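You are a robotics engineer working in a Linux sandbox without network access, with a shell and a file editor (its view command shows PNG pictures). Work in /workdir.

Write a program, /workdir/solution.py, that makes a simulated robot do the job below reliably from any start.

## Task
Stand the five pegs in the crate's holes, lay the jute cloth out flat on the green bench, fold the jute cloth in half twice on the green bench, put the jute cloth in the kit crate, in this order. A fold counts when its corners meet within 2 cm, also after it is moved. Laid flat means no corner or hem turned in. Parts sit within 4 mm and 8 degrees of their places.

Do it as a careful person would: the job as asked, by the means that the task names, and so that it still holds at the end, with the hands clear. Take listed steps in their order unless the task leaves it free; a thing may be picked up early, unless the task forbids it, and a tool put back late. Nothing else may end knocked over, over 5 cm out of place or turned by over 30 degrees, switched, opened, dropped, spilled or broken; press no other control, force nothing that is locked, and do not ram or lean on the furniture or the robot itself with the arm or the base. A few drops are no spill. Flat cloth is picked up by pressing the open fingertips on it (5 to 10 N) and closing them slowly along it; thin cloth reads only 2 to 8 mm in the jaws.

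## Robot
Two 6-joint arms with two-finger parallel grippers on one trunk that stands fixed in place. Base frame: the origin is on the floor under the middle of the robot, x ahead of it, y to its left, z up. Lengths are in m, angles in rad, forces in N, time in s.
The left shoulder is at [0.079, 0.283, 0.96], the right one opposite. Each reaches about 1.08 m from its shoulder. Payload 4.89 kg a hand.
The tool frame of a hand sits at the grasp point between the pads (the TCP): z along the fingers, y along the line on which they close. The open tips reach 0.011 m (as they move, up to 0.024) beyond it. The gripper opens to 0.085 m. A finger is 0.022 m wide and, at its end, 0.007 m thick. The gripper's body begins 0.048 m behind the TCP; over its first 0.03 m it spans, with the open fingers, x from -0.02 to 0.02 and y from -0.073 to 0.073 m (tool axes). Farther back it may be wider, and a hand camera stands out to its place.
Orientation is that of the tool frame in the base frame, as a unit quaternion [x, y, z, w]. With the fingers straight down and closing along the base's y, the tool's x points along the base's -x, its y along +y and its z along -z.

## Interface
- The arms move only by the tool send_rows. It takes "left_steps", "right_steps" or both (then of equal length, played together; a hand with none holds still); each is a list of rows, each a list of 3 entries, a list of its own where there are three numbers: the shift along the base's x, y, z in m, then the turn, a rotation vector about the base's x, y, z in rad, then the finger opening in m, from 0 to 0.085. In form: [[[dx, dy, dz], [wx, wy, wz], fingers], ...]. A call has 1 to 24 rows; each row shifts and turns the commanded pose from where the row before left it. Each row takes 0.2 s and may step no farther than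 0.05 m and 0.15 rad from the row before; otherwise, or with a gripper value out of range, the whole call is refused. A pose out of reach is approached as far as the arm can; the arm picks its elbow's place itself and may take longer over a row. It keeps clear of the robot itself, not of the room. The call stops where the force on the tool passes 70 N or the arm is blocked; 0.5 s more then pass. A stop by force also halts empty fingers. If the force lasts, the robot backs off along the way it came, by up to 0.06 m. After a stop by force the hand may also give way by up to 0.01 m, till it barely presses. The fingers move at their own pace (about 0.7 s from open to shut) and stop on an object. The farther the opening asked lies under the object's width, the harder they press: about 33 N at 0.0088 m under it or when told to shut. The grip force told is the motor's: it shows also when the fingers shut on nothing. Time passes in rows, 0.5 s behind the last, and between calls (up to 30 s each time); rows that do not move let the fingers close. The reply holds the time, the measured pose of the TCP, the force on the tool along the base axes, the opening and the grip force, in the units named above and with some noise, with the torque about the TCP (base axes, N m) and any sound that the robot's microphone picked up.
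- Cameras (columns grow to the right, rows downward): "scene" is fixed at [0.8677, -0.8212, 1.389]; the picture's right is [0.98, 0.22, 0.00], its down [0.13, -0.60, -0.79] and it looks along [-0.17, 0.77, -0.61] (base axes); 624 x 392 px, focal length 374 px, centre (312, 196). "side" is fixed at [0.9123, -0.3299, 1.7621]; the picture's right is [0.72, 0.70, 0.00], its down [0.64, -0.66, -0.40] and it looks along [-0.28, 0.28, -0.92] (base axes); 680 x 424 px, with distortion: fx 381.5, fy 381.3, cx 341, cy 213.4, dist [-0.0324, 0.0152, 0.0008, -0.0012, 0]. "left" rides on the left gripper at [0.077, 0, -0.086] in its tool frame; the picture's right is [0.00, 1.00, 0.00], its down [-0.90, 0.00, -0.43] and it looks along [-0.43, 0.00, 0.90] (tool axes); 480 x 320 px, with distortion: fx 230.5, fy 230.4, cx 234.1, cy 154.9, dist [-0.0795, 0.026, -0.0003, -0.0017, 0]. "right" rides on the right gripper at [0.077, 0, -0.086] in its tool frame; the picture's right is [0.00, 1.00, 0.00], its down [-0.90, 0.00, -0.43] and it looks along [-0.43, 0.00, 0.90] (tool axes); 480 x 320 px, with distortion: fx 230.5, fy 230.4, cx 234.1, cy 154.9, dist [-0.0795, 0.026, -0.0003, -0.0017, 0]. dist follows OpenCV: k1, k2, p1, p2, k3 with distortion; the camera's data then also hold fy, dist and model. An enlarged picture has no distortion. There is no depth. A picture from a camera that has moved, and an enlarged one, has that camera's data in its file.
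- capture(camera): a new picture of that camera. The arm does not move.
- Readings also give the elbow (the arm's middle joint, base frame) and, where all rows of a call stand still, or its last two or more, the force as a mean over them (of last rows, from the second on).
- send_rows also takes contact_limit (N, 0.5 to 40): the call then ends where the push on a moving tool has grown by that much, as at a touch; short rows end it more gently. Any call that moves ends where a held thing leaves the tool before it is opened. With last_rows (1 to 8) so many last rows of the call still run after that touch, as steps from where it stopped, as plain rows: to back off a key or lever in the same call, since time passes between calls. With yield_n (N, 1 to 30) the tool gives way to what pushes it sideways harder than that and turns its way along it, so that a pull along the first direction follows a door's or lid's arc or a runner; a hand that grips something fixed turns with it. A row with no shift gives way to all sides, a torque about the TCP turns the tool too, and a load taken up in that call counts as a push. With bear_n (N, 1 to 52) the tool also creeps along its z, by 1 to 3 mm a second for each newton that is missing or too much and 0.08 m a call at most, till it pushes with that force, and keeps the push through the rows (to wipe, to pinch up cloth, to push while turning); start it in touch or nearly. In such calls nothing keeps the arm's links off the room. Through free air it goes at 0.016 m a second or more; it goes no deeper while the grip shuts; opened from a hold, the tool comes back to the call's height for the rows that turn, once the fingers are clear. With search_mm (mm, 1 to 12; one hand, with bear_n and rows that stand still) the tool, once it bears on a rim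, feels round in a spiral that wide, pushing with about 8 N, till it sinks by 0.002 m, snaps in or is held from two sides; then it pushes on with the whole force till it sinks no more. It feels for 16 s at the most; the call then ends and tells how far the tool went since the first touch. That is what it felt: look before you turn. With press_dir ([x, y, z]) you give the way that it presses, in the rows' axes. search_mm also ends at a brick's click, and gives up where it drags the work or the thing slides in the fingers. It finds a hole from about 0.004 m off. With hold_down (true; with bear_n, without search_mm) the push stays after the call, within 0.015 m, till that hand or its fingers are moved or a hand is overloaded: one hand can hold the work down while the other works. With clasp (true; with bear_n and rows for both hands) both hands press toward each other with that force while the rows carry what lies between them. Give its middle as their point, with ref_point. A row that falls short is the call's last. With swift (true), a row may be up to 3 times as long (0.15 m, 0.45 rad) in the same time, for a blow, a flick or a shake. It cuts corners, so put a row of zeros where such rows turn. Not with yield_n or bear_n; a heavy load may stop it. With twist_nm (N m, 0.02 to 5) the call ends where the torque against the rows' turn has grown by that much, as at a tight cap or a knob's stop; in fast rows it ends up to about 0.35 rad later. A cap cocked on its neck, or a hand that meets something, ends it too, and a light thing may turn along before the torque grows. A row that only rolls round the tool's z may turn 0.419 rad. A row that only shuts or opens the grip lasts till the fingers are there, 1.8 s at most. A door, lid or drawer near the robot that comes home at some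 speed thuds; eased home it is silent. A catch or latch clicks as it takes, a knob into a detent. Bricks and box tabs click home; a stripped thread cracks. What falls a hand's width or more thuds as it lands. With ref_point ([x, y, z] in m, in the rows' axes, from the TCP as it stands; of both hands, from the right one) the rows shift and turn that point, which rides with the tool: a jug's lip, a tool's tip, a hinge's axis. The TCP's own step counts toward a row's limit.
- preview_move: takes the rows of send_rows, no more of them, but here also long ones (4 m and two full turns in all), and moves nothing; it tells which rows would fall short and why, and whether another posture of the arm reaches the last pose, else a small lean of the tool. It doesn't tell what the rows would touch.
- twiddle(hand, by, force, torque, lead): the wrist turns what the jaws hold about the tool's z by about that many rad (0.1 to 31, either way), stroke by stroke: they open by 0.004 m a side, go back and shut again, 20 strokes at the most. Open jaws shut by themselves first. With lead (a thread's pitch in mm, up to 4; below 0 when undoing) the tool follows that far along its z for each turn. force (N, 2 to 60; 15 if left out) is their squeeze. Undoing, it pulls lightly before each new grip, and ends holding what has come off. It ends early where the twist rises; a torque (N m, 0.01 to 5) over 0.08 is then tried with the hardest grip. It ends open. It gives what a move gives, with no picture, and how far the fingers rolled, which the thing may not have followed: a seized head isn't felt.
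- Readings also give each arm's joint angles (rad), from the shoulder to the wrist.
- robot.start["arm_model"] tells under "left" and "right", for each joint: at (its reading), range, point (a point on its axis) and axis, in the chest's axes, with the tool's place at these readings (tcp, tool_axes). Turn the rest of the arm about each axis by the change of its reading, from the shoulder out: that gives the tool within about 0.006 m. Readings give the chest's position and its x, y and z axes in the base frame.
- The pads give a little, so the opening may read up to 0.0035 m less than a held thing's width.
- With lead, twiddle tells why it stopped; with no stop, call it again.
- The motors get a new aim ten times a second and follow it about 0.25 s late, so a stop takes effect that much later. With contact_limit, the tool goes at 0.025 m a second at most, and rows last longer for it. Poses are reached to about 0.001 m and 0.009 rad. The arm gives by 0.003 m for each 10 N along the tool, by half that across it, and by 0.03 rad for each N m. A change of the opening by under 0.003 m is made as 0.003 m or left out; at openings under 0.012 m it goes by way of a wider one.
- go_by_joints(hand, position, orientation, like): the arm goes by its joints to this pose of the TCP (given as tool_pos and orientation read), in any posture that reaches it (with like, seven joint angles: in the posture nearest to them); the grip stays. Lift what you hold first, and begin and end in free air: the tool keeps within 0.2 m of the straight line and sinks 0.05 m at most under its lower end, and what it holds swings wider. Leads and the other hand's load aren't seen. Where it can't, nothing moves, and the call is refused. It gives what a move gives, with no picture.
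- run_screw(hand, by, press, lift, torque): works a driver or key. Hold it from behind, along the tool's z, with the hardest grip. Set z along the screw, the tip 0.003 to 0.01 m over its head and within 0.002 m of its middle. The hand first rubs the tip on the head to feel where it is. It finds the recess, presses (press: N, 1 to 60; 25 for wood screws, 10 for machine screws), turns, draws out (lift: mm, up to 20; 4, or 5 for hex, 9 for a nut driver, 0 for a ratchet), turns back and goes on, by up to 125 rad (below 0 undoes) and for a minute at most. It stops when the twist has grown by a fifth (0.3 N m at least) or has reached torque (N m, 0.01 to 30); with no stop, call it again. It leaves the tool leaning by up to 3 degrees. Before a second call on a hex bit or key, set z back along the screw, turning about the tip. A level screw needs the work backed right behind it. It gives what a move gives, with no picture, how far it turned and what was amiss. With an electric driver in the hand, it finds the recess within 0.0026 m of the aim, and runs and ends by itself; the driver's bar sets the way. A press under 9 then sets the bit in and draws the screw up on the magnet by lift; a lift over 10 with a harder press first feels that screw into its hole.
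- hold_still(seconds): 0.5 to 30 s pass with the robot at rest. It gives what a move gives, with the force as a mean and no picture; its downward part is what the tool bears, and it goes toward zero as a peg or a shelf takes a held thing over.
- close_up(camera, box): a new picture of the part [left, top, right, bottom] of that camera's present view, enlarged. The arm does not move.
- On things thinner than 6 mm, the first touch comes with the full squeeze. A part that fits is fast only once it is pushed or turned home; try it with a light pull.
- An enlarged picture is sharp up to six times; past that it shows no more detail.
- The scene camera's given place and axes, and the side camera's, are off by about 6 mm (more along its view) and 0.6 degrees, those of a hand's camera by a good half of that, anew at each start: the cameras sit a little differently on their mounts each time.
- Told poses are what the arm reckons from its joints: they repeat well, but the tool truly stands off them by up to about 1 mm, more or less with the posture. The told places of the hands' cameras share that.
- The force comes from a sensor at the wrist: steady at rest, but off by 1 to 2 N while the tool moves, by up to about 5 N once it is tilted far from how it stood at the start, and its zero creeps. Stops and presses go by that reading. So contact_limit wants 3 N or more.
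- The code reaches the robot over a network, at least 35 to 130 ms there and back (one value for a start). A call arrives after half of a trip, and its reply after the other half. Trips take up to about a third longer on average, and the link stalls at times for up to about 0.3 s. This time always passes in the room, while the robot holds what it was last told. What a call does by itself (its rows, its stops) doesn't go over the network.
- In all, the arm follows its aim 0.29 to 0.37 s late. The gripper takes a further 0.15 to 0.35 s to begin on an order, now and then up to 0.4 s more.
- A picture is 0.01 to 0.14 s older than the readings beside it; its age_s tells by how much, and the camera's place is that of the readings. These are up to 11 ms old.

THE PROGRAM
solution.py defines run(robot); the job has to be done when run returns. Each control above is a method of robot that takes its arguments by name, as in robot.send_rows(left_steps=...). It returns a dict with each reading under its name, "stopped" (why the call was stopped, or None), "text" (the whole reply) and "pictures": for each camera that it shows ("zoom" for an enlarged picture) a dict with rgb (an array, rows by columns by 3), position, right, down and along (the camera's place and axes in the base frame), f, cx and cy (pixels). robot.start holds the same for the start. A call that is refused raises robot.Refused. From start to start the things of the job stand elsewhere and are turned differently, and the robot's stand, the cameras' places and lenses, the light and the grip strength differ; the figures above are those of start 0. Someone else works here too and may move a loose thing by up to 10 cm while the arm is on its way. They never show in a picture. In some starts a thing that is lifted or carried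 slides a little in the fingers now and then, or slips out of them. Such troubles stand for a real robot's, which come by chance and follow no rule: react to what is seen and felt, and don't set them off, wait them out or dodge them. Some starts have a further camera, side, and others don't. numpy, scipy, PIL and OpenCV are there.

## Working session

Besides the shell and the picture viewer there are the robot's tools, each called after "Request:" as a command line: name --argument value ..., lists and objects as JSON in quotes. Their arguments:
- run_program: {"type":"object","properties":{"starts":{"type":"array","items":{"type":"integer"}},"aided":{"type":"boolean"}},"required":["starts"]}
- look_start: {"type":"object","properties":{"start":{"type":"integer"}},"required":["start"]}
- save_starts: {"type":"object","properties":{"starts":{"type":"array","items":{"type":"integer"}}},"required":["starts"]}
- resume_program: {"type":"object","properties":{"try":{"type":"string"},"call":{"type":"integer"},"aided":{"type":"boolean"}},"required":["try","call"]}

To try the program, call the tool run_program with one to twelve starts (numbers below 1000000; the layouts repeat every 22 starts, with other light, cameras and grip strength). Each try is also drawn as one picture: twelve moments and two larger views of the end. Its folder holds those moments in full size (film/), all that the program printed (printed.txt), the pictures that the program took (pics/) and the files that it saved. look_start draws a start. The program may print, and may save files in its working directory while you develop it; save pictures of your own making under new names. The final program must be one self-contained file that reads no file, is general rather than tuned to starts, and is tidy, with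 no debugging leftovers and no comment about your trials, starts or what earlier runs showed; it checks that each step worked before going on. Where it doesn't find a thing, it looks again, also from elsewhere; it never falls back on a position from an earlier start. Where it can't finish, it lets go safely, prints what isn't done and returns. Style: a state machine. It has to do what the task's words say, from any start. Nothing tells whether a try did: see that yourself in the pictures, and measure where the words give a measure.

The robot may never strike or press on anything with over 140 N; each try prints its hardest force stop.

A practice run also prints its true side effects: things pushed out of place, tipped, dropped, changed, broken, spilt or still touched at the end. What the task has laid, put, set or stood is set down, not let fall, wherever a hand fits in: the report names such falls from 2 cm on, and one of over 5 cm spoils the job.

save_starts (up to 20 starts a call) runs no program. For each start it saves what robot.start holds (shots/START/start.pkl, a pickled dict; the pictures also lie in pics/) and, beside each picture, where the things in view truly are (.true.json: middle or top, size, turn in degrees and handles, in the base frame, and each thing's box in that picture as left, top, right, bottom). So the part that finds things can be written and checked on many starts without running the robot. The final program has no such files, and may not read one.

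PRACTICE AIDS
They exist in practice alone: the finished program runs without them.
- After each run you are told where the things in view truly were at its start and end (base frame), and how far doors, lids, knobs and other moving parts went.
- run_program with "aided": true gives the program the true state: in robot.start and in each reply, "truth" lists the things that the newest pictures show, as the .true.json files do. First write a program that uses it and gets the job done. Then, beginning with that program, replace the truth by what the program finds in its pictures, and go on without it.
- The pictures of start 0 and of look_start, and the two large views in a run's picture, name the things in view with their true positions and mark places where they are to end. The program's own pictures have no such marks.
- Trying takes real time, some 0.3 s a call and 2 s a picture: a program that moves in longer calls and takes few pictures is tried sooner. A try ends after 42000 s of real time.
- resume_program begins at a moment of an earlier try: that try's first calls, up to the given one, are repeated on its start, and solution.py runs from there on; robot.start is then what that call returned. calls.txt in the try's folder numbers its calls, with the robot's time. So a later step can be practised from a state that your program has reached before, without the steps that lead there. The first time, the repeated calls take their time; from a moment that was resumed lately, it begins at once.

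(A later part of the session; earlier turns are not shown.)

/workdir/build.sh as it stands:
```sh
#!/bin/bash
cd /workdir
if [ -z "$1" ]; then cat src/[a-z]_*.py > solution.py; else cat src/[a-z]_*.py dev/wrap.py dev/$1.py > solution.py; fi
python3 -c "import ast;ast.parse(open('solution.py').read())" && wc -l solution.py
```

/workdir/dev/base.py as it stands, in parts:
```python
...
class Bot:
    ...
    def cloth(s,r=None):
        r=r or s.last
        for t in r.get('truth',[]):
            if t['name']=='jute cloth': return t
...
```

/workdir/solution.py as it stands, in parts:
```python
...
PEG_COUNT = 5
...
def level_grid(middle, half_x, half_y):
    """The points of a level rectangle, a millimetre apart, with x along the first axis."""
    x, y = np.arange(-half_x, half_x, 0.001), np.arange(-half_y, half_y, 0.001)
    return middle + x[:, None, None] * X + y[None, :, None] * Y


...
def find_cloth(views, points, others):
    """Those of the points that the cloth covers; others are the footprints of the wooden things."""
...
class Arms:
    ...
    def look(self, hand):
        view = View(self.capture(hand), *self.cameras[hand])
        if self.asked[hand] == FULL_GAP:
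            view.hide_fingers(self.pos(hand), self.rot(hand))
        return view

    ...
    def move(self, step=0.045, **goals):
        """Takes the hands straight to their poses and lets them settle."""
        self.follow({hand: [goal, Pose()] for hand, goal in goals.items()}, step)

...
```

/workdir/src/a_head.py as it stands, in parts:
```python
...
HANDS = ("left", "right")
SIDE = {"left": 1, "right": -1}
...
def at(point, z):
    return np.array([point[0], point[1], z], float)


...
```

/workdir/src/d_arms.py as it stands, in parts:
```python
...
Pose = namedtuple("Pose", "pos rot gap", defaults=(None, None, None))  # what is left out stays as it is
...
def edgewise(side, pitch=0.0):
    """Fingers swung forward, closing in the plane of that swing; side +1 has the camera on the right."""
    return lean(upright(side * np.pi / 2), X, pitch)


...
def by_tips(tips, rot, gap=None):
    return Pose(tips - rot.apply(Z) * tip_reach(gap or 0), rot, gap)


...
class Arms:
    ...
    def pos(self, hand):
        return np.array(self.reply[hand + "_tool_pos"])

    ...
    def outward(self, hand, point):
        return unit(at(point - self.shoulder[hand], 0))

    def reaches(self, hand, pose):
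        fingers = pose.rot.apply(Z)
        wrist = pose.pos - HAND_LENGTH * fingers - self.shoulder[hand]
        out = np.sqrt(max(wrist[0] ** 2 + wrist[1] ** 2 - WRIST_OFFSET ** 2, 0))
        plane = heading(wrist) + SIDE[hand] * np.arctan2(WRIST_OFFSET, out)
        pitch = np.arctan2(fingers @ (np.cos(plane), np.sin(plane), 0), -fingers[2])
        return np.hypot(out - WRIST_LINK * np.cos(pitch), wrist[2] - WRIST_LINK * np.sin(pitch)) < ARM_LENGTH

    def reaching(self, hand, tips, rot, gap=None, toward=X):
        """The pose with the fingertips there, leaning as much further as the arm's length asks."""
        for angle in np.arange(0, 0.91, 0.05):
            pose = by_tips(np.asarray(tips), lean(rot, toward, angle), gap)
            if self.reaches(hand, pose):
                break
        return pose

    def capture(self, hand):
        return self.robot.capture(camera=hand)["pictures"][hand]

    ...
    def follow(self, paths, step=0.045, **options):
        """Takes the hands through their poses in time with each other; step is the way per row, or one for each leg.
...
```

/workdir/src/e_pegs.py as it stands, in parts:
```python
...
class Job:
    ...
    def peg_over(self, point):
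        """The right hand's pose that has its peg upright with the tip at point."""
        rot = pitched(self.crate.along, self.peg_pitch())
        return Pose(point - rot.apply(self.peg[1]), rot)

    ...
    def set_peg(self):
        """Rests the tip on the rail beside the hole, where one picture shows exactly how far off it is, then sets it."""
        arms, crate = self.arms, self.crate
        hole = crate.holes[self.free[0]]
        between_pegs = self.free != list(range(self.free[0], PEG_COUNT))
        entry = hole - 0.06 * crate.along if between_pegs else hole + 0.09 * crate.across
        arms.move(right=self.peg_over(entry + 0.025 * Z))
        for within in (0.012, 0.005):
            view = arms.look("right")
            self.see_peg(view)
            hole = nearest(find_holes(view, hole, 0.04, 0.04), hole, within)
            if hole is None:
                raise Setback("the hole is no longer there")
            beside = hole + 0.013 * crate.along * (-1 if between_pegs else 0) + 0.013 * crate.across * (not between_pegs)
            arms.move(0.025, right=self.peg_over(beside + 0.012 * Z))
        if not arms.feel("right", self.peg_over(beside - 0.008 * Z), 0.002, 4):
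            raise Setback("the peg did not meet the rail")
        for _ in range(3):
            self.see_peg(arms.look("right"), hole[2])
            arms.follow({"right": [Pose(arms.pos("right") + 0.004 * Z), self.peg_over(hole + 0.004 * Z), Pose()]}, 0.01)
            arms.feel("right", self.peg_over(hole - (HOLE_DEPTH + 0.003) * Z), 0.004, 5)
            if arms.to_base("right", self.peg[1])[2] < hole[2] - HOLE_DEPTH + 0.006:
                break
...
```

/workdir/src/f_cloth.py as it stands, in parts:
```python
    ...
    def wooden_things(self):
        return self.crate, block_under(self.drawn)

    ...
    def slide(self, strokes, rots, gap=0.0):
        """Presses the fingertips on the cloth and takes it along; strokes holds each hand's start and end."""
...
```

```bash
cd /workdir && cat src/f_cloth.py src/g_run.py
```

```text
    # ---- cloth

    def wooden_things(self):
        return self.crate, block_under(self.drawn)

    def lane(self):
        """The y of the middle of the cloth's place between crate and block."""
        crate, block = self.wooden_things()
        least, most = crate.left + CLOTH_WIDTH / 2 + 0.05, block.right - CLOTH_WIDTH / 2 - 0.025
        return np.clip(-0.01, least, most) if least < most else (least + most) / 2

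    def see_cloth(self, height=0.27):
        """Looks at the cloth with a hand over each of its sides, or over its middle once it is small."""
        arms = self.arms
        middle = np.array([self.front + 0.25, self.lane(), self.top + 0.002 + 0.002 * max(self.folds, 0)])
        sides = {"right": -CLOTH_WIDTH / 4} if self.folds == 2 else {"left": 0.17, "right": -0.17}
        arms.move(**self.resting() | {hand: arms.reaching(hand, middle + (-0.17, y, height), lean(upright(0), X, -0.15),
                                                          FULL_GAP) for hand, y in sides.items()})
        self.cloth = find_cloth([arms.look(hand) for hand in sides], level_grid(middle, 0.33, 0.42), self.wooden_things())
        return near_hem(self.cloth)

    def judge_cloth(self):
        """Measures the cloth and goes on with what its shape calls for."""
        self.see_cloth()
        lengths, widths, missing = measure_cloth(self.cloth)
        overhanging = self.cloth[:, 0].min() < self.front + 0.002
        for folds, (length, width) in enumerate(CLOTH_SHAPES[:self.folds + 1]):
            slack = 0.02 if folds else 0.015
            if np.allclose(widths, width, atol=slack) and lengths.max() < length + slack:
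                if overhanging and lengths.min() > length - 0.09:
                    self.folds = folds
                    return self.draw_onto_bench
                if lengths.min() > length - slack and missing < slack * 0.7:
                    self.folds, self.done = folds, 2 + folds
                    return (self.fold_once, self.fold_twice, self.stow)[folds]
        self.folds, self.done = -1, 1
        return self.spread

    def slide(self, strokes, rots, gap=0.0):
        """Presses the fingertips on the cloth and takes it along; strokes holds each hand's start and end."""
        arms = self.arms
        poses = {hand: by_tips(at(strokes[hand][0], self.top + 0.009), rots[hand], gap) for hand in strokes}
        arms.follow({hand: [shifted(pose, 0.05 * Z), pose] for hand, pose in poses.items()}, (0.045, 0.02))
        arms.follow({hand: [Pose()] * PRESS_ROWS + [Pose(arms.pos(hand) + at(end - start, 0)), Pose()]
                     for hand, (start, end) in strokes.items()}, 0.015, bear_n=6)
        arms.follow({hand: [Pose(arms.pos(hand) + 0.05 * Z)] for hand in strokes}, 0.02)

    def draw_onto_bench(self):
        arms, far = self.arms, far_corners(self.cloth)
        shift = X * max(self.front + 0.015 + CLOTH_SHAPES[self.folds][0] - min(end[0] for end in far.values()), 0.01)
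        if self.folds == 2:
            spot = at((self.front + 0.12, self.cloth[:, 1].mean() - 0.02), self.top)
            self.slide({"right": (spot, spot + shift)}, {"right": upright(0)}, FULL_GAP)
            return self.judge_cloth
        spots = {hand: at(far[hand] - (0.04, SIDE[hand] * 0.03, 0), self.top) for hand in HANDS}
        while not all(arms.reaches(hand, by_tips(spots[hand] + shift + 0.04 * Z, edgewise(SIDE[hand], pitch)))
                      for hand, pitch in (("left", 0.75), ("right", 0.5))):
            spots = {hand: spot - 0.01 * X for hand, spot in spots.items()}
        rots = {hand: arms.reaching(hand, spots[hand] + shift + 0.04 * Z, edgewise(SIDE[hand], 0.3)).rot for hand in HANDS}
        self.slide({hand: (spot, spot + shift) for hand, spot in spots.items()}, rots)
        return self.judge_cloth

    def overhang_hem(self):
        """Slides the near hem over the bench's edge, square and in the lane; returns its corners.

        A hem that hangs over the edge already is first drawn back, as it does not show how far it hangs.
        """
        hem = narrowed(near_hem(self.cloth))
        for _ in range(6):
            width, across = distance(*hem.values()), unit(hem["left"] - hem["right"])
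            if width < 0.7 * CLOTH_WIDTH:
                raise Setback("the cloth's near hem does not lie free")
            hanging, strokes = min(end[0] for end in hem.values()) < self.front + 0.002, {}
            for hand in HANDS:
                start = hem[hand] + np.cross(across, Z) * (OVERHANG + 0.016) - SIDE[hand] * 0.023 * across
                end = at((self.front + 0.016, self.lane() + SIDE[hand] * (width / 2 - 0.023)), self.top)
                strokes[hand] = start, start + 0.08 * X if hanging else end
            self.slide(strokes, {hand: lean(edgewise(SIDE[hand]), SIDE[hand] * Y, 0.1) for hand in HANDS})
            hem = narrowed(self.see_cloth(0.2))
            if not hanging and all(0.007 < self.front - end[0] < OVERHANG + 0.009 for end in hem.values()):
                return hem
        raise Setback("the cloth does not slide over the bench's edge")

    def take_overhang(self, ys, sides=SIDE):
        """Brings a finger up under the overhanging cloth and closes the other one down on it."""
        def jaw(hand, x, z, gap):
            rot = edgewise(sides[hand], EDGE_PITCH)
            lower_tip = np.array([self.front + x, ys[hand], self.top + z])
            return by_tips(lower_tip + gap / 2 * np.array([np.cos(EDGE_PITCH), 0, np.sin(EDGE_PITCH)]), rot, gap)

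        way = ((-0.045, 0.03), (-0.045, -0.035), (-0.01, -0.034), (-0.003, -0.02), (-0.003, -0.003))
        self.arms.follow({hand: [jaw(hand, x, z, CLOSING[0]) for x, z in way] for hand in ys},
                         (0.045, 0.025, 0.015, 0.012, 0.012))
        self.arms.follow({hand: [jaw(hand, *way[-1], was)._replace(gap=gap) for was, gap in zip(CLOSING, CLOSING[1:])]
                          for hand in ys})
        for hand in ys:
            self.arms.confirm_grip(hand, 0.0007, 0.012)

    def take_hem(self):
        """Takes the near hem by its corners and hangs the cloth with its lower end over the front edge."""
        hem = self.overhang_hem()
        ys = {hand: hem[hand][1] - SIDE[hand] * HEM_INSET for hand in HANDS}
        self.take_overhang(ys)
        self.carry(ys, [(0, 0.05, EDGE_PITCH - 0.1)], 0.025)
        self.carry(ys, [(0.1, 0.28, 0.45), (0.11, 0.45, 0.05), (-0.05, 0.45, 0), (-0.05, 0.37, 0), (0.05, 0.33, 0)])
        return hem, ys

    def carry(self, ys, way, step=0.045):
        """Moves the held hem; way lists its distance from the front edge, its height and the least pitch."""
        self.arms.follow({hand: [self.arms.reaching(hand, (self.front + x, ys[hand], self.top + z),
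                                                    edgewise(SIDE[hand], pitch)) for x, z, pitch in way]
                          for hand in HANDS}, step)

    def spread(self):
        """Drags the hanging cloth over the front edge and lays it down toward the back of the bench."""
        arms = self.arms
        _, ys = self.take_hem()
        end = CLOTH_LENGTH - 0.014
        while not all(arms.reaches(hand, by_tips(np.array([self.front + end + 0.015, ys[hand], self.top + 0.04]),
                                                 edgewise(SIDE[hand], 0.6))) for hand in HANDS):
            end -= 0.005
        self.carry(ys, [(end - 0.08, 0.08, 0.3), (end, 0.028, 0.5)], (0.045, 0.025))
        arms.follow({hand: [Pose(gap=0.03)] for hand in HANDS})
        self.carry(ys, [(end + 0.03, 0.06, 0.5), (end - 0.1, 0.2, 0.3)], (0.02, 0.045))
        self.folds = 0
        return self.judge_cloth

    def fold_once(self):
        """Lays the lower half of the hanging cloth on the bench and brings the held hem back onto the free one."""
        arms = self.arms
        hem, ys = self.take_hem()
        self.carry(ys, [(0.3, 0.22, 0.3), (0.27, 0.15, 0.2), (0.13, 0.1, 0.25), (0.13, 0.1, 0.25)],
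                   (0.035, 0.03, 0.03, 0.03))
        free = {}
        for hand in HANDS:
            points = level_grid(np.array([self.front + 0.02, hem[hand][1], self.top + 0.002]), 0.08, 0.06)
            free[hand] = corner(find_cloth([arms.look(hand)], points, self.wooden_things()), -X, SIDE[hand] * Y)
        self.lay_hem(hem, free)
        self.folds = 1
        return self.judge_cloth

    def lay_hem(self, taken, places):
        """Lays the held corners, which were taken where taken says, on those places and lets go."""
        arms, paths = self.arms, {}
        across = unit(places["left"] - places["right"])
        inward = np.cross(across, Z)
        for hand in HANDS:
            spot = places[hand] + inward * (self.front + 0.006 - taken[hand][0]) - SIDE[hand] * HEM_INSET * across
            rot = upright(heading(inward) + SIDE[hand] * np.pi / 2)
            paths[hand] = [by_tips(at(spot + inward * x, self.top + z), lean(rot, inward, pitch))
                           for x, z, pitch in ((0.02, 0.04, 0.6), (0, 0.018, 0.8))]
        arms.follow(paths, (0.03, 0.02))
        arms.follow({hand: [Pose(gap=0.015), Pose(arms.pos(hand) + (-0.035, 0, 0.01)),
                            Pose(arms.pos(hand) + (-0.05, 0, 0.14))] for hand in HANDS}, (0.02, 0.02, 0.045))

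    def take_side(self, near, far):
        """Raises the near corners in the right hand so that a finger of the left one can go in under the cloth's side."""
        def jaw(y, z, gap=CLOSING[0]):
            rot = lean(upright(0), -Y, SIDE_PITCH)
            return by_tips(far + (-SIDE_GRIP, y, z) - rot.apply(Y) * gap / 2, rot, gap)

        arms, last = self.arms, (-0.046, 0.024)
        arms.follow({"right": [rolled(near + (0.003, -0.003, 0.04), 0.08, 1.25),
                               rolled(near + (0.03, -0.05, 0.11), 0.3, 1.6)], "left": [Pose(), jaw(0.03, 0.12)]}, 0.025)
        arms.follow({"left": [jaw(0.005, 0.016), jaw(-0.008, 0.006), jaw(-0.026, 0.006), Pose()]},
                    (0.03, 0.015, 0.015, 0.015))
        arms.follow({"right": [rolled(near + (0.003, -0.025, 0.06), 0.18, 1.35), Pose()], "left": [jaw(*last), Pose()]},
                    0.02)
        arms.follow({"left": [jaw(*last, was)._replace(gap=gap) for was, gap in zip(CLOSING, CLOSING[1:])]})
        arms.confirm_grip("left", 0.0007, 0.012)

    def fold_twice(self):
        """Lays the left half on the right one; the right hand holds its two near corners and rolls over with them."""
        arms = self.arms
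        hem = self.overhang_hem()
        far = {hand: at(end, self.top) for hand, end in far_corners(self.cloth).items()}
        arms.move(left=Pose(far["left"] + (0, 0.06, 0.22), upright(0), CLOSING[0]))
        self.take_overhang({"right": hem["left"][1] - HEM_INSET}, {"right": 1})
        start = {"right": at(arms.tips("right"), self.top), "left": far["left"] - (SIDE_GRIP, SIDE_DEPTH, 0)}
        end = {"right": start["right"] + hem["right"] - hem["left"] + 2 * HEM_INSET * Y + SPRING_BACK,
               "left": far["right"] + (-SIDE_GRIP, SIDE_DEPTH, 0)}

        def far_hand(tips, pitch, gap=None):
            return arms.reaching("left", tips, lean(upright(0), -Y, pitch), gap, arms.outward("left", end["left"]))

        paths = {hand: [] for hand in HANDS}
        for part, height, roll, pitch in FOLD_ARC:
            spot = {hand: start[hand] + part * (end[hand] - start[hand]) for hand in HANDS}
            paths["right"].append(rolled(spot["right"] + height * Z, roll, pitch))
            paths["left"].append(far_hand(spot["left"] + (0.008 + 0.85 * height) * Z, SIDE_PITCH - 0.6 * part))
        self.take_side(start["right"], far["left"])
        arms.follow(paths, 0.03)
        arms.follow({"left": [Pose(gap=0.04)]})
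        arms.follow({"left": [far_hand(end["left"] + (0, -0.02, 0.022), -0.1, 0.04),
                              far_hand(end["left"] + (0, -0.034, 0.04), 0, 0.04)]}, 0.012)
        near, clear = arms.pos("right"), arms.pos("left") + (-0.02, 0.05, 0.1)
        arms.follow({"right": [Pose(gap=0.015), Pose(near + (-0.04, 0, 0.012)), Pose(near + (-0.05, 0, 0.12))],
                     "left": [Pose(), Pose(clear), Pose()]}, (0.02, 0.02, 0.045))
        arms.move(left=Pose(clear + 0.3 * Y, pitched(X, 0.5)))
        self.folds = 2
        return self.judge_cloth

    def stow(self):
        """Takes the folded cloth where its four corners meet, hangs it, and lays it down across the crate."""
        arms = self.arms
        for _ in range(3):
            near = corner(self.cloth, -X, -Y)
            spot = near + (0.05, 0.06, 0)
            self.slide({"right": (spot, at((self.front + 0.025, spot[1]), self.top))}, {"right": upright(0)}, FULL_GAP)
            self.see_cloth(0.2)
            near = corner(self.cloth, -X, -Y)
            if self.front - near[0] > 0.014:
                break
        else:
            raise Setback("the cloth does not slide over the bench's edge")
        self.empty_crate = self.read_crate()
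        arms.move(right=Pose(near + (-0.03, 0, 0.2), edgewise(1, 0.6)))
        self.take_overhang({"right": near[1] + 0.018}, {"right": 1})
        crate, grip = self.crate, at(arms.tips("right"), self.top)
        size, held = np.array([CLOTH_LENGTH, CLOTH_WIDTH, 0]) / 2, at(grip - near, 0)
        turn = Rotation.from_euler("z", heading(crate.along))
        length, out = np.linalg.norm(size - held), unit(size - held)
        end, lay = crate.floor + turn.apply(held - size / 2 + 0.02 * X), turn.apply(out)

        def poses(origin, way, stations, turn=Rotation.identity()):
            return [arms.reaching("right", origin + way * along + Z * up, turn * edgewise(1, pitch))
                    for along, up, pitch in stations]

        lift = poses(grip, out, ((0, 0.04, 1.06), (0.1, 0.18, 0.52), (0.17, length + 0.03, 0.25),
                                 (0.2, length + 0.07, 0.25)))
        lower = poses(end, lay, ((length + 0.012, length + 0.06, 0.25), (length + 0.012, length + 0.015, 0.25),
                                 (length - 0.03, length - 0.025, 0.25), (0.09, 0.11, 0.25), (0.018, 0.04, 0.15),
                                 (-0.002, 0.009, 0.15)), turn)
        arms.follow({"right": lift + lower[:1]}, (0.02, 0.035, 0.035, 0.035, 0.03))
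        arms.follow({"right": lower[1:]}, (0.02, 0.02, 0.03, 0.02, 0.02))
        arms.follow({"right": [Pose(gap=0.035), Pose(arms.pos("right") + 0.05 * Z), Pose(arms.pos("right") + 0.18 * Z)]},
                    (0.02, 0.02, 0.045))
        return self.check_crate

    def check_crate(self):
        """The job is done when the cloth lies within the crate's walls and the pegs still stand."""
        view, crate = self.read_crate(), self.crate
        inside = newly_covered(self.empty_crate, view, level_grid(crate.floor, 0.135, 0.11))
        around = level_grid(crate.middle, 0.2, 0.16)
        outside = morph(is_brown(view.colours(around)) & ~crate.covers(around, 0.012), cv2.MORPH_OPEN, 4)
        if inside < 0.6 * np.prod(CLOTH_SHAPES[2]) or outside.sum() > 500:
            raise Setback("the cloth does not lie in the crate")
        self.done = 0 if self.free else len(STEPS)
        return None
    # ---- setbacks

    def resting(self):
        """Poses in which the hands are clear of everything and of each other."""
        return {hand: Pose(np.array([self.front + 0.08, self.crate.left + 0.2 + SIDE[hand] * 0.35, self.top + 0.28]),
                           upright(0), FULL_GAP) for hand in HANDS}

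    def withdraw(self, hands):
        """Opens those hands, draws them back along their fingers, and rests them."""
        arms = self.arms
        if not hands:
            return
        arms.follow({hand: [Pose(gap=max(arms.asked[hand], 0.04))] for hand in hands})
        arms.follow({hand: [Pose(arms.pos(hand) - 0.04 * arms.rot(hand).apply(Z) + 0.015 * Z)] for hand in hands}, 0.02)
        arms.follow({hand: [Pose(at(arms.pos(hand), max(arms.pos(hand)[2], self.top + 0.2)))] for hand in hands}, 0.03)
        for hand in sorted(hands, key=lambda hand: distance(arms.pos(hand), self.resting()[hand].pos)):
            arms.move(**{hand: self.resting()[hand]})

    def secure_peg(self):
        """Rests the empty hands and lifts a peg that is still held; returns the hand that has it."""
        arms = self.arms
        holder = next((hand for hand in ("right", "left") if hand in arms.loaded and arms.holds(hand)), None)
        arms.loaded &= {holder}
        self.withdraw([hand for hand in HANDS if hand != holder])
        if holder:
            arms.move(0.02, **{holder: Pose(at(arms.pos(holder), self.top + 0.2))})
        return holder

    def recover_peg(self):
        """A peg that is still held gets two more tries and is then laid down."""
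        holder = self.secure_peg()
        if holder is None:
            return self.choose_peg
        self.fumbles += 1
        if self.fumbles > 2:
            self.fumbles = 0
            self.lay_peg(holder)
            return self.choose_peg
        if holder == "left":
            return self.pass_peg
        self.read_crate()
        return self.set_peg

    def recover_cloth(self):
        """Lays down what is still held of the cloth; one hand trails it across the lane, which shows a long edge."""
        arms = self.arms
        holders = [hand for hand in arms.loaded if arms.holds(hand) and arms.tips(hand)[2] > self.top + 0.02]
        arms.loaded = set()
        self.withdraw([hand for hand in HANDS if hand not in holders])
        if len(holders) == 1:
            hand, side = holders[0], SIDE[holders[0]]
            way = [(self.front + 0.18, self.lane() + side * y, self.top + z) for y, z in ((-0.1, 0.52), (0.19, 0.03))]
            arms.follow({hand: [arms.reaching(hand, tips, edgewise(side, 0.2)) for tips in way]}, 0.03)
        elif holders:
            tips = np.array([arms.tips(hand) for hand in holders])
            shift = (0.6 * (tips[:, 2].min() - self.top), 0, self.top + 0.02 - tips[:, 2].min())
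            arms.follow({hand: [Pose(arms.pos(hand) + shift)] for hand in holders}, 0.03)
        self.withdraw(holders)
        return self.judge_cloth

    def recover(self):
        if self.front is None:
            return self.survey
        return self.recover_cloth if self.done else self.recover_peg

    def give_up(self):
        """Lays down what is held and takes the hands clear."""
        arms = self.arms
        if self.front is not None:
            with suppress(Setback, arms.robot.Refused):
                if self.done:
                    self.recover_cloth()
                elif self.secure_peg():
                    self.lay_peg(*arms.loaded)
            with suppress(Setback, arms.robot.Refused):
                self.withdraw(HANDS)

    # ---- the machine

    def run(self):
        state, visits, setbacks = self.survey, Counter(), 0
        while state:
            visits[state] += 1
            if visits[state] > MOST_VISITS or setbacks > MOST_SETBACKS:
                state = self.give_up
            try:
                state = state()
            except (Setback, self.arms.robot.Refused) as setback:
                print(f"{state.__name__}: {setback}")
                state, setbacks = self.recover(), setbacks + 1
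        if self.done < len(STEPS):
            print("Not done:", "; ".join(STEPS[self.done:]))


def run(robot):
    Job(robot).run()
```

```bash
cd /workdir && ls runs | tail -14 && for d in runs/074_*; do echo "== $d"; grep -E "^(recover|give_up|spread|fold|stow|judge|draw|Not done|check)" $d/printed.txt | cut -c1-170 | uniq -c | head -14; done; cat dev/wrap.py; cat dev/r_all.py; cat dev/f1.py dev/r_fault.py
```

```text
073_start32
073_start33
074_start13
074_start2
074_start20
074_start22
074_start24
074_start25
074_start27
074_start28
074_start3
074_start35
074_start5
074_start6
== runs/074_start13
      1 fold_once: the right hand lost its hold
      1 spread: a place is out of reach
      7 recover_cloth: a place is out of reach
      1 Not done: lay the cloth flat; fold it once; fold it twice; put it in the crate
== runs/074_start2
      1 spread: the left hand lost its hold
      6 spread: the cloth's near hem does not lie free
      1 spread: a place is out of reach
      1 recover_cloth: a place is out of reach
      1 Not done: lay the cloth flat; fold it once; fold it twice; put it in the crate
== runs/074_start20
      1 fold_once: the left hand lost its hold
      1 spread: the cloth does not slide over the bench's edge
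      1 Not done: lay the cloth flat; fold it once; fold it twice; put it in the crate
== runs/074_start22
      1 fold_once: the left hand lost its hold
      8 spread: the cloth's near hem does not lie free
      1 Not done: lay the cloth flat; fold it once; fold it twice; put it in the crate
== runs/074_start24
      1 Not done: stand the pegs in the crate; lay the cloth flat; fold it once; fold it twice; put it in the crate
== runs/074_start25
      1 fold_twice: the right hand lost its hold
      1 spread: the left hand did not get hold
      1 Not done: fold it once; fold it twice; put it in the crate
== runs/074_start27
      1 spread: the left hand lost its hold
      1 Not done: fold it once; fold it twice; put it in the crate
== runs/074_start28
      1 spread: the left hand lost its hold
      1 Not done: fold it once; fold it twice; put it in the crate
== runs/074_start3
      1 spread: the right hand lost its hold
      1 spread: a place is out of reach
      7 recover_cloth: a place is out of reach
      1 Not done: lay the cloth flat; fold it once; fold it twice; put it in the crate
== runs/074_start35
      1 stow: the right hand lost its hold
      8 spread: the cloth's near hem does not lie free
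      1 Not done: lay the cloth flat; fold it once; fold it twice; put it in the crate
== runs/074_start5
      1 spread: the left hand lost its hold
      1 spread: the cloth does not slide over the bench's edge
      1 spread: a place is out of reach
      6 recover_cloth: a place is out of reach
      1 Not done: lay the cloth flat; fold it once; fold it twice; put it in the crate
== runs/074_start6
      1 spread: the right hand lost its hold
      8 spread: the cloth's near hem does not lie free
      1 Not done: lay the cloth flat; fold it once; fold it twice; put it in the crate


# ======== dev wrapper
import json as _json
def log(**k):
    with open('log.jsonl','a') as f: f.write(_json.dumps(k,default=lambda o:np.round(o,4).tolist())+'\n')
class Spy:
    def __init__(s,r): s.r=r; s.start=r.start; s.Refused=r.Refused; s.truth=r.start.get('truth',[]); s.clock=r.start['clock']; s.n=0
    def __getattr__(s,name):
        def call(**k):
            rep=getattr(s.r,name)(**k); s.n+=1; s.truth=rep.get('truth',s.truth); s.clock=rep.get('clock',s.clock)
            if name=='send_rows':
                odd=[l for l in rep["text"].split("\n") if not l.startswith(("clock","left_","right_","chest","left joints","right joints","stops so far"))]
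                odd=[o for o in odd if 'changed by as much' not in o]; odd=[] if odd==s.__dict__.get('last') and len(odd)==1 else odd; s.last=odd or s.__dict__.get('last')
                if 'bear_n' in k: log(tag='bear',t=s.clock,n=s.n,gaps=[rep[h+'_finger_gap'] for h in HANDS],f=[rep[h+'_ft_force'] for h in HANDS],p=[rep[h+'_tool_pos'] for h in HANDS])

                if odd: log(t=s.clock,n=s.n,odd=odd)
            return rep
        return call
    def things(s,name): return [t for t in s.truth if t['name']==name]
def spied(robot):
    spy=Spy(robot); job=Job(spy); A=job.arms
    def truth():
        c=spy.things('jute cloth'); k=[t for t in spy.things('kit crate') if 'centre' in t]
        return dict(C=c[0]['own_corners'] if c else None,Q=c[0]['corners'] if c else None,open=c[0]['lies_open'] if c else None,crate=[*k[0]['centre'],k[0]['yaw']] if k else None,
                    pegs=[[*t['centre'],t['tilt']] for t in spy.things('ground peg')])
    def hook(name,extra=None):
        f=getattr(job,name)
        def g(*a,**k):
            try: r=f(*a,**k)
            except Setback as e:
                log(tag=name,t=spy.clock,n=spy.n,setback=str(e),gaps=[A.gap(h) for h in HANDS],**truth()); raise
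            log(tag=name,t=spy.clock,n=spy.n,gaps=[A.gap(h) for h in HANDS],**truth(),**(extra(r,*a) if extra else {})); return r
        g.__name__=name; setattr(job,name,g)
    hook('survey',lambda r:dict(top=job.top,front=job.front,holes=job.crate.holes,cams={h:np.r_[c[0],c[1]] for h,c in A.cameras.items()}))
    hook('read_crate',lambda r:dict(holes=job.crate.holes,free=job.free))
    hook('take_peg',lambda r,h,p,g,w:dict(peg=p))
    hook('measure_fallen',lambda r,h:dict(peg=r))
    hook('see_peg',lambda r,v,l=None:dict(peg=A.to_base('right',job.peg),level=l))
    hook('see_cloth',lambda r,*a:dict(near=r,far=far_corners(job.cloth),lane=round(job.lane(),3),area=len(job.cloth)))
    hook('judge_cloth',lambda r:dict(sizes=np.hstack(measure_cloth(job.cloth)),next=r.__name__))
    for n in ('choose_peg','draw_peg','pass_peg','set_peg','find_fallen','pick_fallen','lay_peg','recover_peg','recover_cloth','take_overhang','spread','fold_once','fold_twice','take_side','stow','check_crate','draw_onto_bench'): hook(n)
    return job,spy
def zoom(job,spy,p,half=0.13,cam='scene'):
    spy.__dict__.setdefault('sv',{})
    if cam not in spy.sv: spy.sv[cam]=View(spy.capture(camera=cam)['pictures'][cam])
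    v=spy.sv[cam]; c=v.pixels(np.array(p)); r=half*v.focus[0]/distance(p,v.pos)
    spy.close_up(camera=cam,box=np.clip([c[0]-r,c[1]-r*0.7,c[0]+r,c[1]+r*0.7],0,v.rgb.shape[1::-1]*2).astype(int).tolist())
def mark(job,spy,name=''):
    c=spy.things('jute cloth')
    if c: log(tag='mark',t=spy.clock,n=spy.n,name=name,gaps=[job.arms.gap(h) for h in HANDS],C=c[0]['own_corners'],open=c[0]['lies_open'],f=[job.arms.reply[h+'_ft_force'] for h in HANDS],tips=[job.arms.tips(h) for h in HANDS])
def run(robot):
    job,spy=spied(robot); A=job.arms
    def after(name,where,half):
        f=getattr(job,name)
        def g(*a,**k):
            try: return f(*a,**k)
            finally: zoom(job,spy,where(),half)
        g.__name__=name; setattr(job,name,g)

    after('fold_twice',lambda:(job.front+0.1,job.lane()-0.1,job.top),0.15)
    after('check_crate',lambda:job.crate.floor,0.15)
    job.run()
cr=lambda j,p:p[1]-j.crate.left
FAULTS={
22:[('pass_peg',1,'left',lambda q,j,p:cr(j,p)<0.40),('spread',1,'left',lambda q,j,p:q[2]>0.2)],
23:[('pass_peg',3,'left',lambda q,j,p:cr(j,p)<0.27),('spread',1,'right',lambda q,j,p:q[2]>0.42)],
24:[('set_peg',1,'right',lambda q,j,p:cr(j,p)<0.15),('spread',1,'left',lambda q,j,p:q[0]>0.25)],
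25:[('set_peg',2,'right',lambda q,j,p:cr(j,p)<0.03),('fold_once',1,'right',lambda q,j,p:q[2]>0.15)],
26:[('set_peg',4,'right',lambda q,j,p:cr(j,p)<0.08),('fold_once',1,'left',lambda q,j,p:q[0]>0.25)],
27:[('set_peg',1,'right',lambda q,j,p:cr(j,p)<-0.1),('fold_twice',1,'left',lambda q,j,p:q[1]<0.05)],
28:[('pass_peg',5,'left',lambda q,j,p:True),('fold_twice',1,'right',lambda q,j,p:q[1]<0.05)],
29:[('pass_peg',2,'left',lambda q,j,p:True),('fold_twice',1,'left',lambda q,j,p:q[1]<-0.08)],
30:[('set_peg',5,'right',lambda q,j,p:True),('fold_twice',1,'right',lambda q,j,p:q[1]<-0.08)],
31:[('pass_peg',4,'left',lambda q,j,p:cr(j,p)<0.33),('stow',1,'right',lambda q,j,p:q[2]>0.1)],
32:[('set_peg',3,'right',lambda q,j,p:cr(j,p)<0.2),('stow',1,'right',lambda q,j,p:q[2]>0.28)],
33:[('pass_peg',1,'left',lambda q,j,p:cr(j,p)<0.48),('fold_once',1,'left right',lambda q,j,p:q[0]>0.28)],
}
def run(robot):
    job,spy=spied(robot); A=job.arms
    key=tuple(np.round(robot.start['left_tool_pos'][:2],2))
    start=min(KEYS,key=lambda s:distance(KEYS[s],robot.start['left_tool_pos']))
    inject(job,spy,list(FAULTS[start]))
    job.run()
def inject(job,spy,faults):
    A=job.arms; cur=[None]; seen=Counter(); job.faults=faults
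    for name in ('pass_peg','set_peg','spread','fold_once','fold_twice','stow','recover_cloth','recover_peg','judge_cloth','choose_peg','pick_fallen','check_crate'):
        def wrap(name,f):
            def g(*a,**k):
                cur[0]=name; seen[name]+=1
                try: return f(*a,**k)
                finally:
                    if name in('recover_peg','check_crate'): zoom(job,spy,(job.front+0.18,job.lane()-0.1,job.top),0.42)
            g.__name__=name; return g
        setattr(job,name,wrap(name,getattr(job,name)))
    send=spy.__getattr__('send_rows')
    def send_rows(**k):
        for f in faults:
            state,visit,hands,pred=f; h=hands.split()[0]
            if cur[0]==state and seen[state]==visit and h+'_steps' in k and h in A.loaded and 'contact_limit' not in k:
                P=A.tips(h)+np.cumsum([r[0] for r in k[h+'_steps']],axis=0)
                hit=[i for i,p in enumerate(P) if pred(p-(job.front,job.lane() if job.drawn else 0,job.top),job,p)]
                if hit:
                    faults.remove(f); n=hit[0]+1
                    send(**{a:v[:n] for a,v in k.items()})
                    z=[[0,0,0],[0,0,0]]
                    send(**{g+'_steps':[z+[0.05]]*6 for g in hands.split()}); r=send(**{g+'_steps':[z+[0]]*6 for g in hands.split()})
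                    print('FAULT',state,hands,np.round(P[hit[0]],3),[r[g+'_finger_gap'] for g in HANDS],r['clock'])
                    r['text']+=f'\nstopped in row {n} ({h} hand): the held thing left the tool'; r['stopped']='the held thing left the tool'
                    return r
        return send(**k)
    spy.send_rows=send_rows
```

```bash
cd /workdir && cp -r src src_bak_074 && cat dev/ed.py && python3 - <<'E'
import re
def sub(f,a,b):
    s=open(f).read(); assert s.count(a)==1,(f,a,s.count(a)); open(f,'w').write(s.replace(a,b))
sub('src/d_arms.py','''    def capture(self, hand):''','''    def short_of(self, hand, pos):
        """The hand as it is turned now at pos, or as much nearer to its shoulder as the arm's length asks."""
        poses = (Pose(pos - back * self.outward(hand, pos), self.rot(hand)) for back in np.arange(0, 0.3, 0.01))
        return next((pose for pose in poses if self.reaches(hand, pose)), Pose())

    def capture(self, hand):''')
sub('src/g_run.py','''        arms.follow({hand: [Pose(arms.pos(hand) - 0.04 * arms.rot(hand).apply(Z) + 0.015 * Z)] for hand in hands}, 0.02)
        arms.follow({hand: [Pose(at(arms.pos(hand), max(arms.pos(hand)[2], self.top + 0.2)))] for hand in hands}, 0.03)
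''','''        backs = {hand: arms.pos(hand) - 0.04 * arms.rot(hand).apply(Z) + 0.015 * Z for hand in hands}
        arms.follow({hand: [arms.short_of(hand, back), arms.short_of(hand, at(back, max(back[2], self.top + 0.2)))]
                     for hand, back in backs.items()}, (0.02, 0.03))
''')
sub('src/f_cloth.py','''        arms = self.arms
        poses = {hand: by_tips(at(strokes[hand][0], self.top + 0.009), rots[hand], gap) for hand in strokes}
''','''        arms, poses = self.arms, {}
        for hand, (start, end) in strokes.items():
            rot = arms.reaching(hand, at(start if start[0] > end[0] else end, self.top + 0.04), rots[hand]).rot
            poses[hand] = by_tips(at(start, self.top + 0.009), rot, gap)
''')
sub('src/f_cloth.py','''        rots = {hand: arms.reaching(hand, spots[hand] + shift + 0.04 * Z, edgewise(SIDE[hand], 0.3)).rot for hand in HANDS}
        self.slide({hand: (spot, spot + shift) for hand, spot in spots.items()}, rots)
''','''        self.slide({hand: (spot, spot + shift) for hand, spot in spots.items()},
                   {hand: edgewise(SIDE[hand], 0.3) for hand in HANDS})
''')
for f in ('src/f_cloth.py','src/g_run.py'):
    s=open(f).read()
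    if not s.startswith('\n'): open(f,'w').write('\n'+s)
E
./build.sh; awk 'length>120{print FILENAME": "FNR": "length}' src/*; tail -c 200 src/e_pegs.py | cat -A | tail -3
```

```text
def sub(path,old,new):
    s=open(path).read(); assert s.count(old)==1,(path,s.count(old),old); open(path,'w').write(s.replace(old,new))
def between(path,a,b,new):
    s=open(path).read(); assert s.count(a)==1,(path,a); i=s.index(a); j=s.index(b,i+1) if b else len(s); open(path,'w').write(s[:i]+new+s[j:])
1202 solution.py
src/e_pegs.py: 198: 121
src/e_pegs.py: 210: 121
src/f_cloth.py: 20: 122
src/f_cloth.py: 160: 122
src/f_cloth.py: 239: 121
        arms.follow({hand: [Pose(gap=0.04)]})$
        arms.follow({hand: [Pose(arms.pos(hand) + 0.15 * Z)]})$
$
```

```bash
cd /workdir && python3 - <<'E'
import sys; sys.path.insert(0,'dev')
from ed import sub
for f in ('src/e_pegs.py','src/f_cloth.py','src/g_run.py'):
    s=open(f).read().rstrip('\n')+'\n'; open(f,'w').write(s)
sub('src/e_pegs.py','''"""Rests the tip on the rail beside the hole, where one picture shows exactly how far off it is, then sets it."""''',
 '''"""Rests the tip on the rail beside the hole, where one picture shows just how far off it is, then sets it."""''')
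sub('src/e_pegs.py','''        between_pegs = self.free != list(range(self.free[0], PEG_COUNT))
        entry = hole - 0.06 * crate.along if between_pegs else hole + 0.09 * crate.across
        arms.move(right=self.peg_over(entry + 0.025 * Z))
''','''        between_pegs = self.free != list(range(self.free[0], PEG_COUNT))
        open_side, lead = (-crate.along, 0.06) if between_pegs else (crate.across, 0.09)
        arms.move(right=self.peg_over(hole + lead * open_side + 0.025 * Z))
''')
sub('src/e_pegs.py','''            beside = hole + 0.013 * crate.along * (-1 if between_pegs else 0) + 0.013 * crate.across * (not between_pegs)
''','''            beside = hole + 0.013 * open_side
''')
sub('src/f_cloth.py','''        self.cloth = find_cloth([arms.look(hand) for hand in sides], level_grid(middle, 0.33, 0.42), self.wooden_things())
''','''        views = [arms.look(hand) for hand in sides]
        self.cloth = find_cloth(views, level_grid(middle, 0.33, 0.42), self.wooden_things())
''')
sub('src/f_cloth.py','''"""Raises the near corners in the right hand so that a finger of the left one can go in under the cloth's side."""''',
'''"""Raises the near corners in the right hand so that a finger of the left one can go in under the cloth."""''')
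E
./build.sh; awk 'length>120{print FILENAME": "FNR": "length}' src/*; python3 -m pyflakes solution.py 2>&1 | head; grep -n -B2 -A1 "    # ---- " solution.py | head -50
```

```text
1202 solution.py
src/f_cloth.py: 240: 121
python3.13: No module named pyflakes
571-        self.done = 0  # how many of the STEPS are done
572-
573:    # ---- getting to know the place
574-
--
646-        return view
647-
648:    # ---- pegs
649-
--
778-        return self.choose_peg
779-
780:    # ---- fallen pegs
781-
--
851-        arms.follow({hand: [Pose(arms.pos(hand) + 0.15 * Z)]})
852-
853:    # ---- cloth
854-
--
1104-        return None
1105-
1106:    # ---- setbacks
1107-
--
1182-                self.withdraw(HANDS)
1183-
1184:    # ---- the machine
1185-
```

```bash
cd /workdir && python3 - <<'E'
import sys; sys.path.insert(0,'dev')
from ed import sub
sub('src/f_cloth.py','''        arms.follow({"right": [Pose(gap=0.035), Pose(arms.pos("right") + 0.05 * Z), Pose(arms.pos("right") + 0.18 * Z)]},
                    (0.02, 0.02, 0.045))
''','''        low = arms.pos("right")
        arms.follow({"right": [Pose(gap=0.035), Pose(low + 0.05 * Z), Pose(low + 0.18 * Z)]}, (0.02, 0.02, 0.045))
''')
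E
./build.sh; awk 'length>120{print FILENAME": "FNR": "length}' src/*
```

```text
1202 solution.py
```

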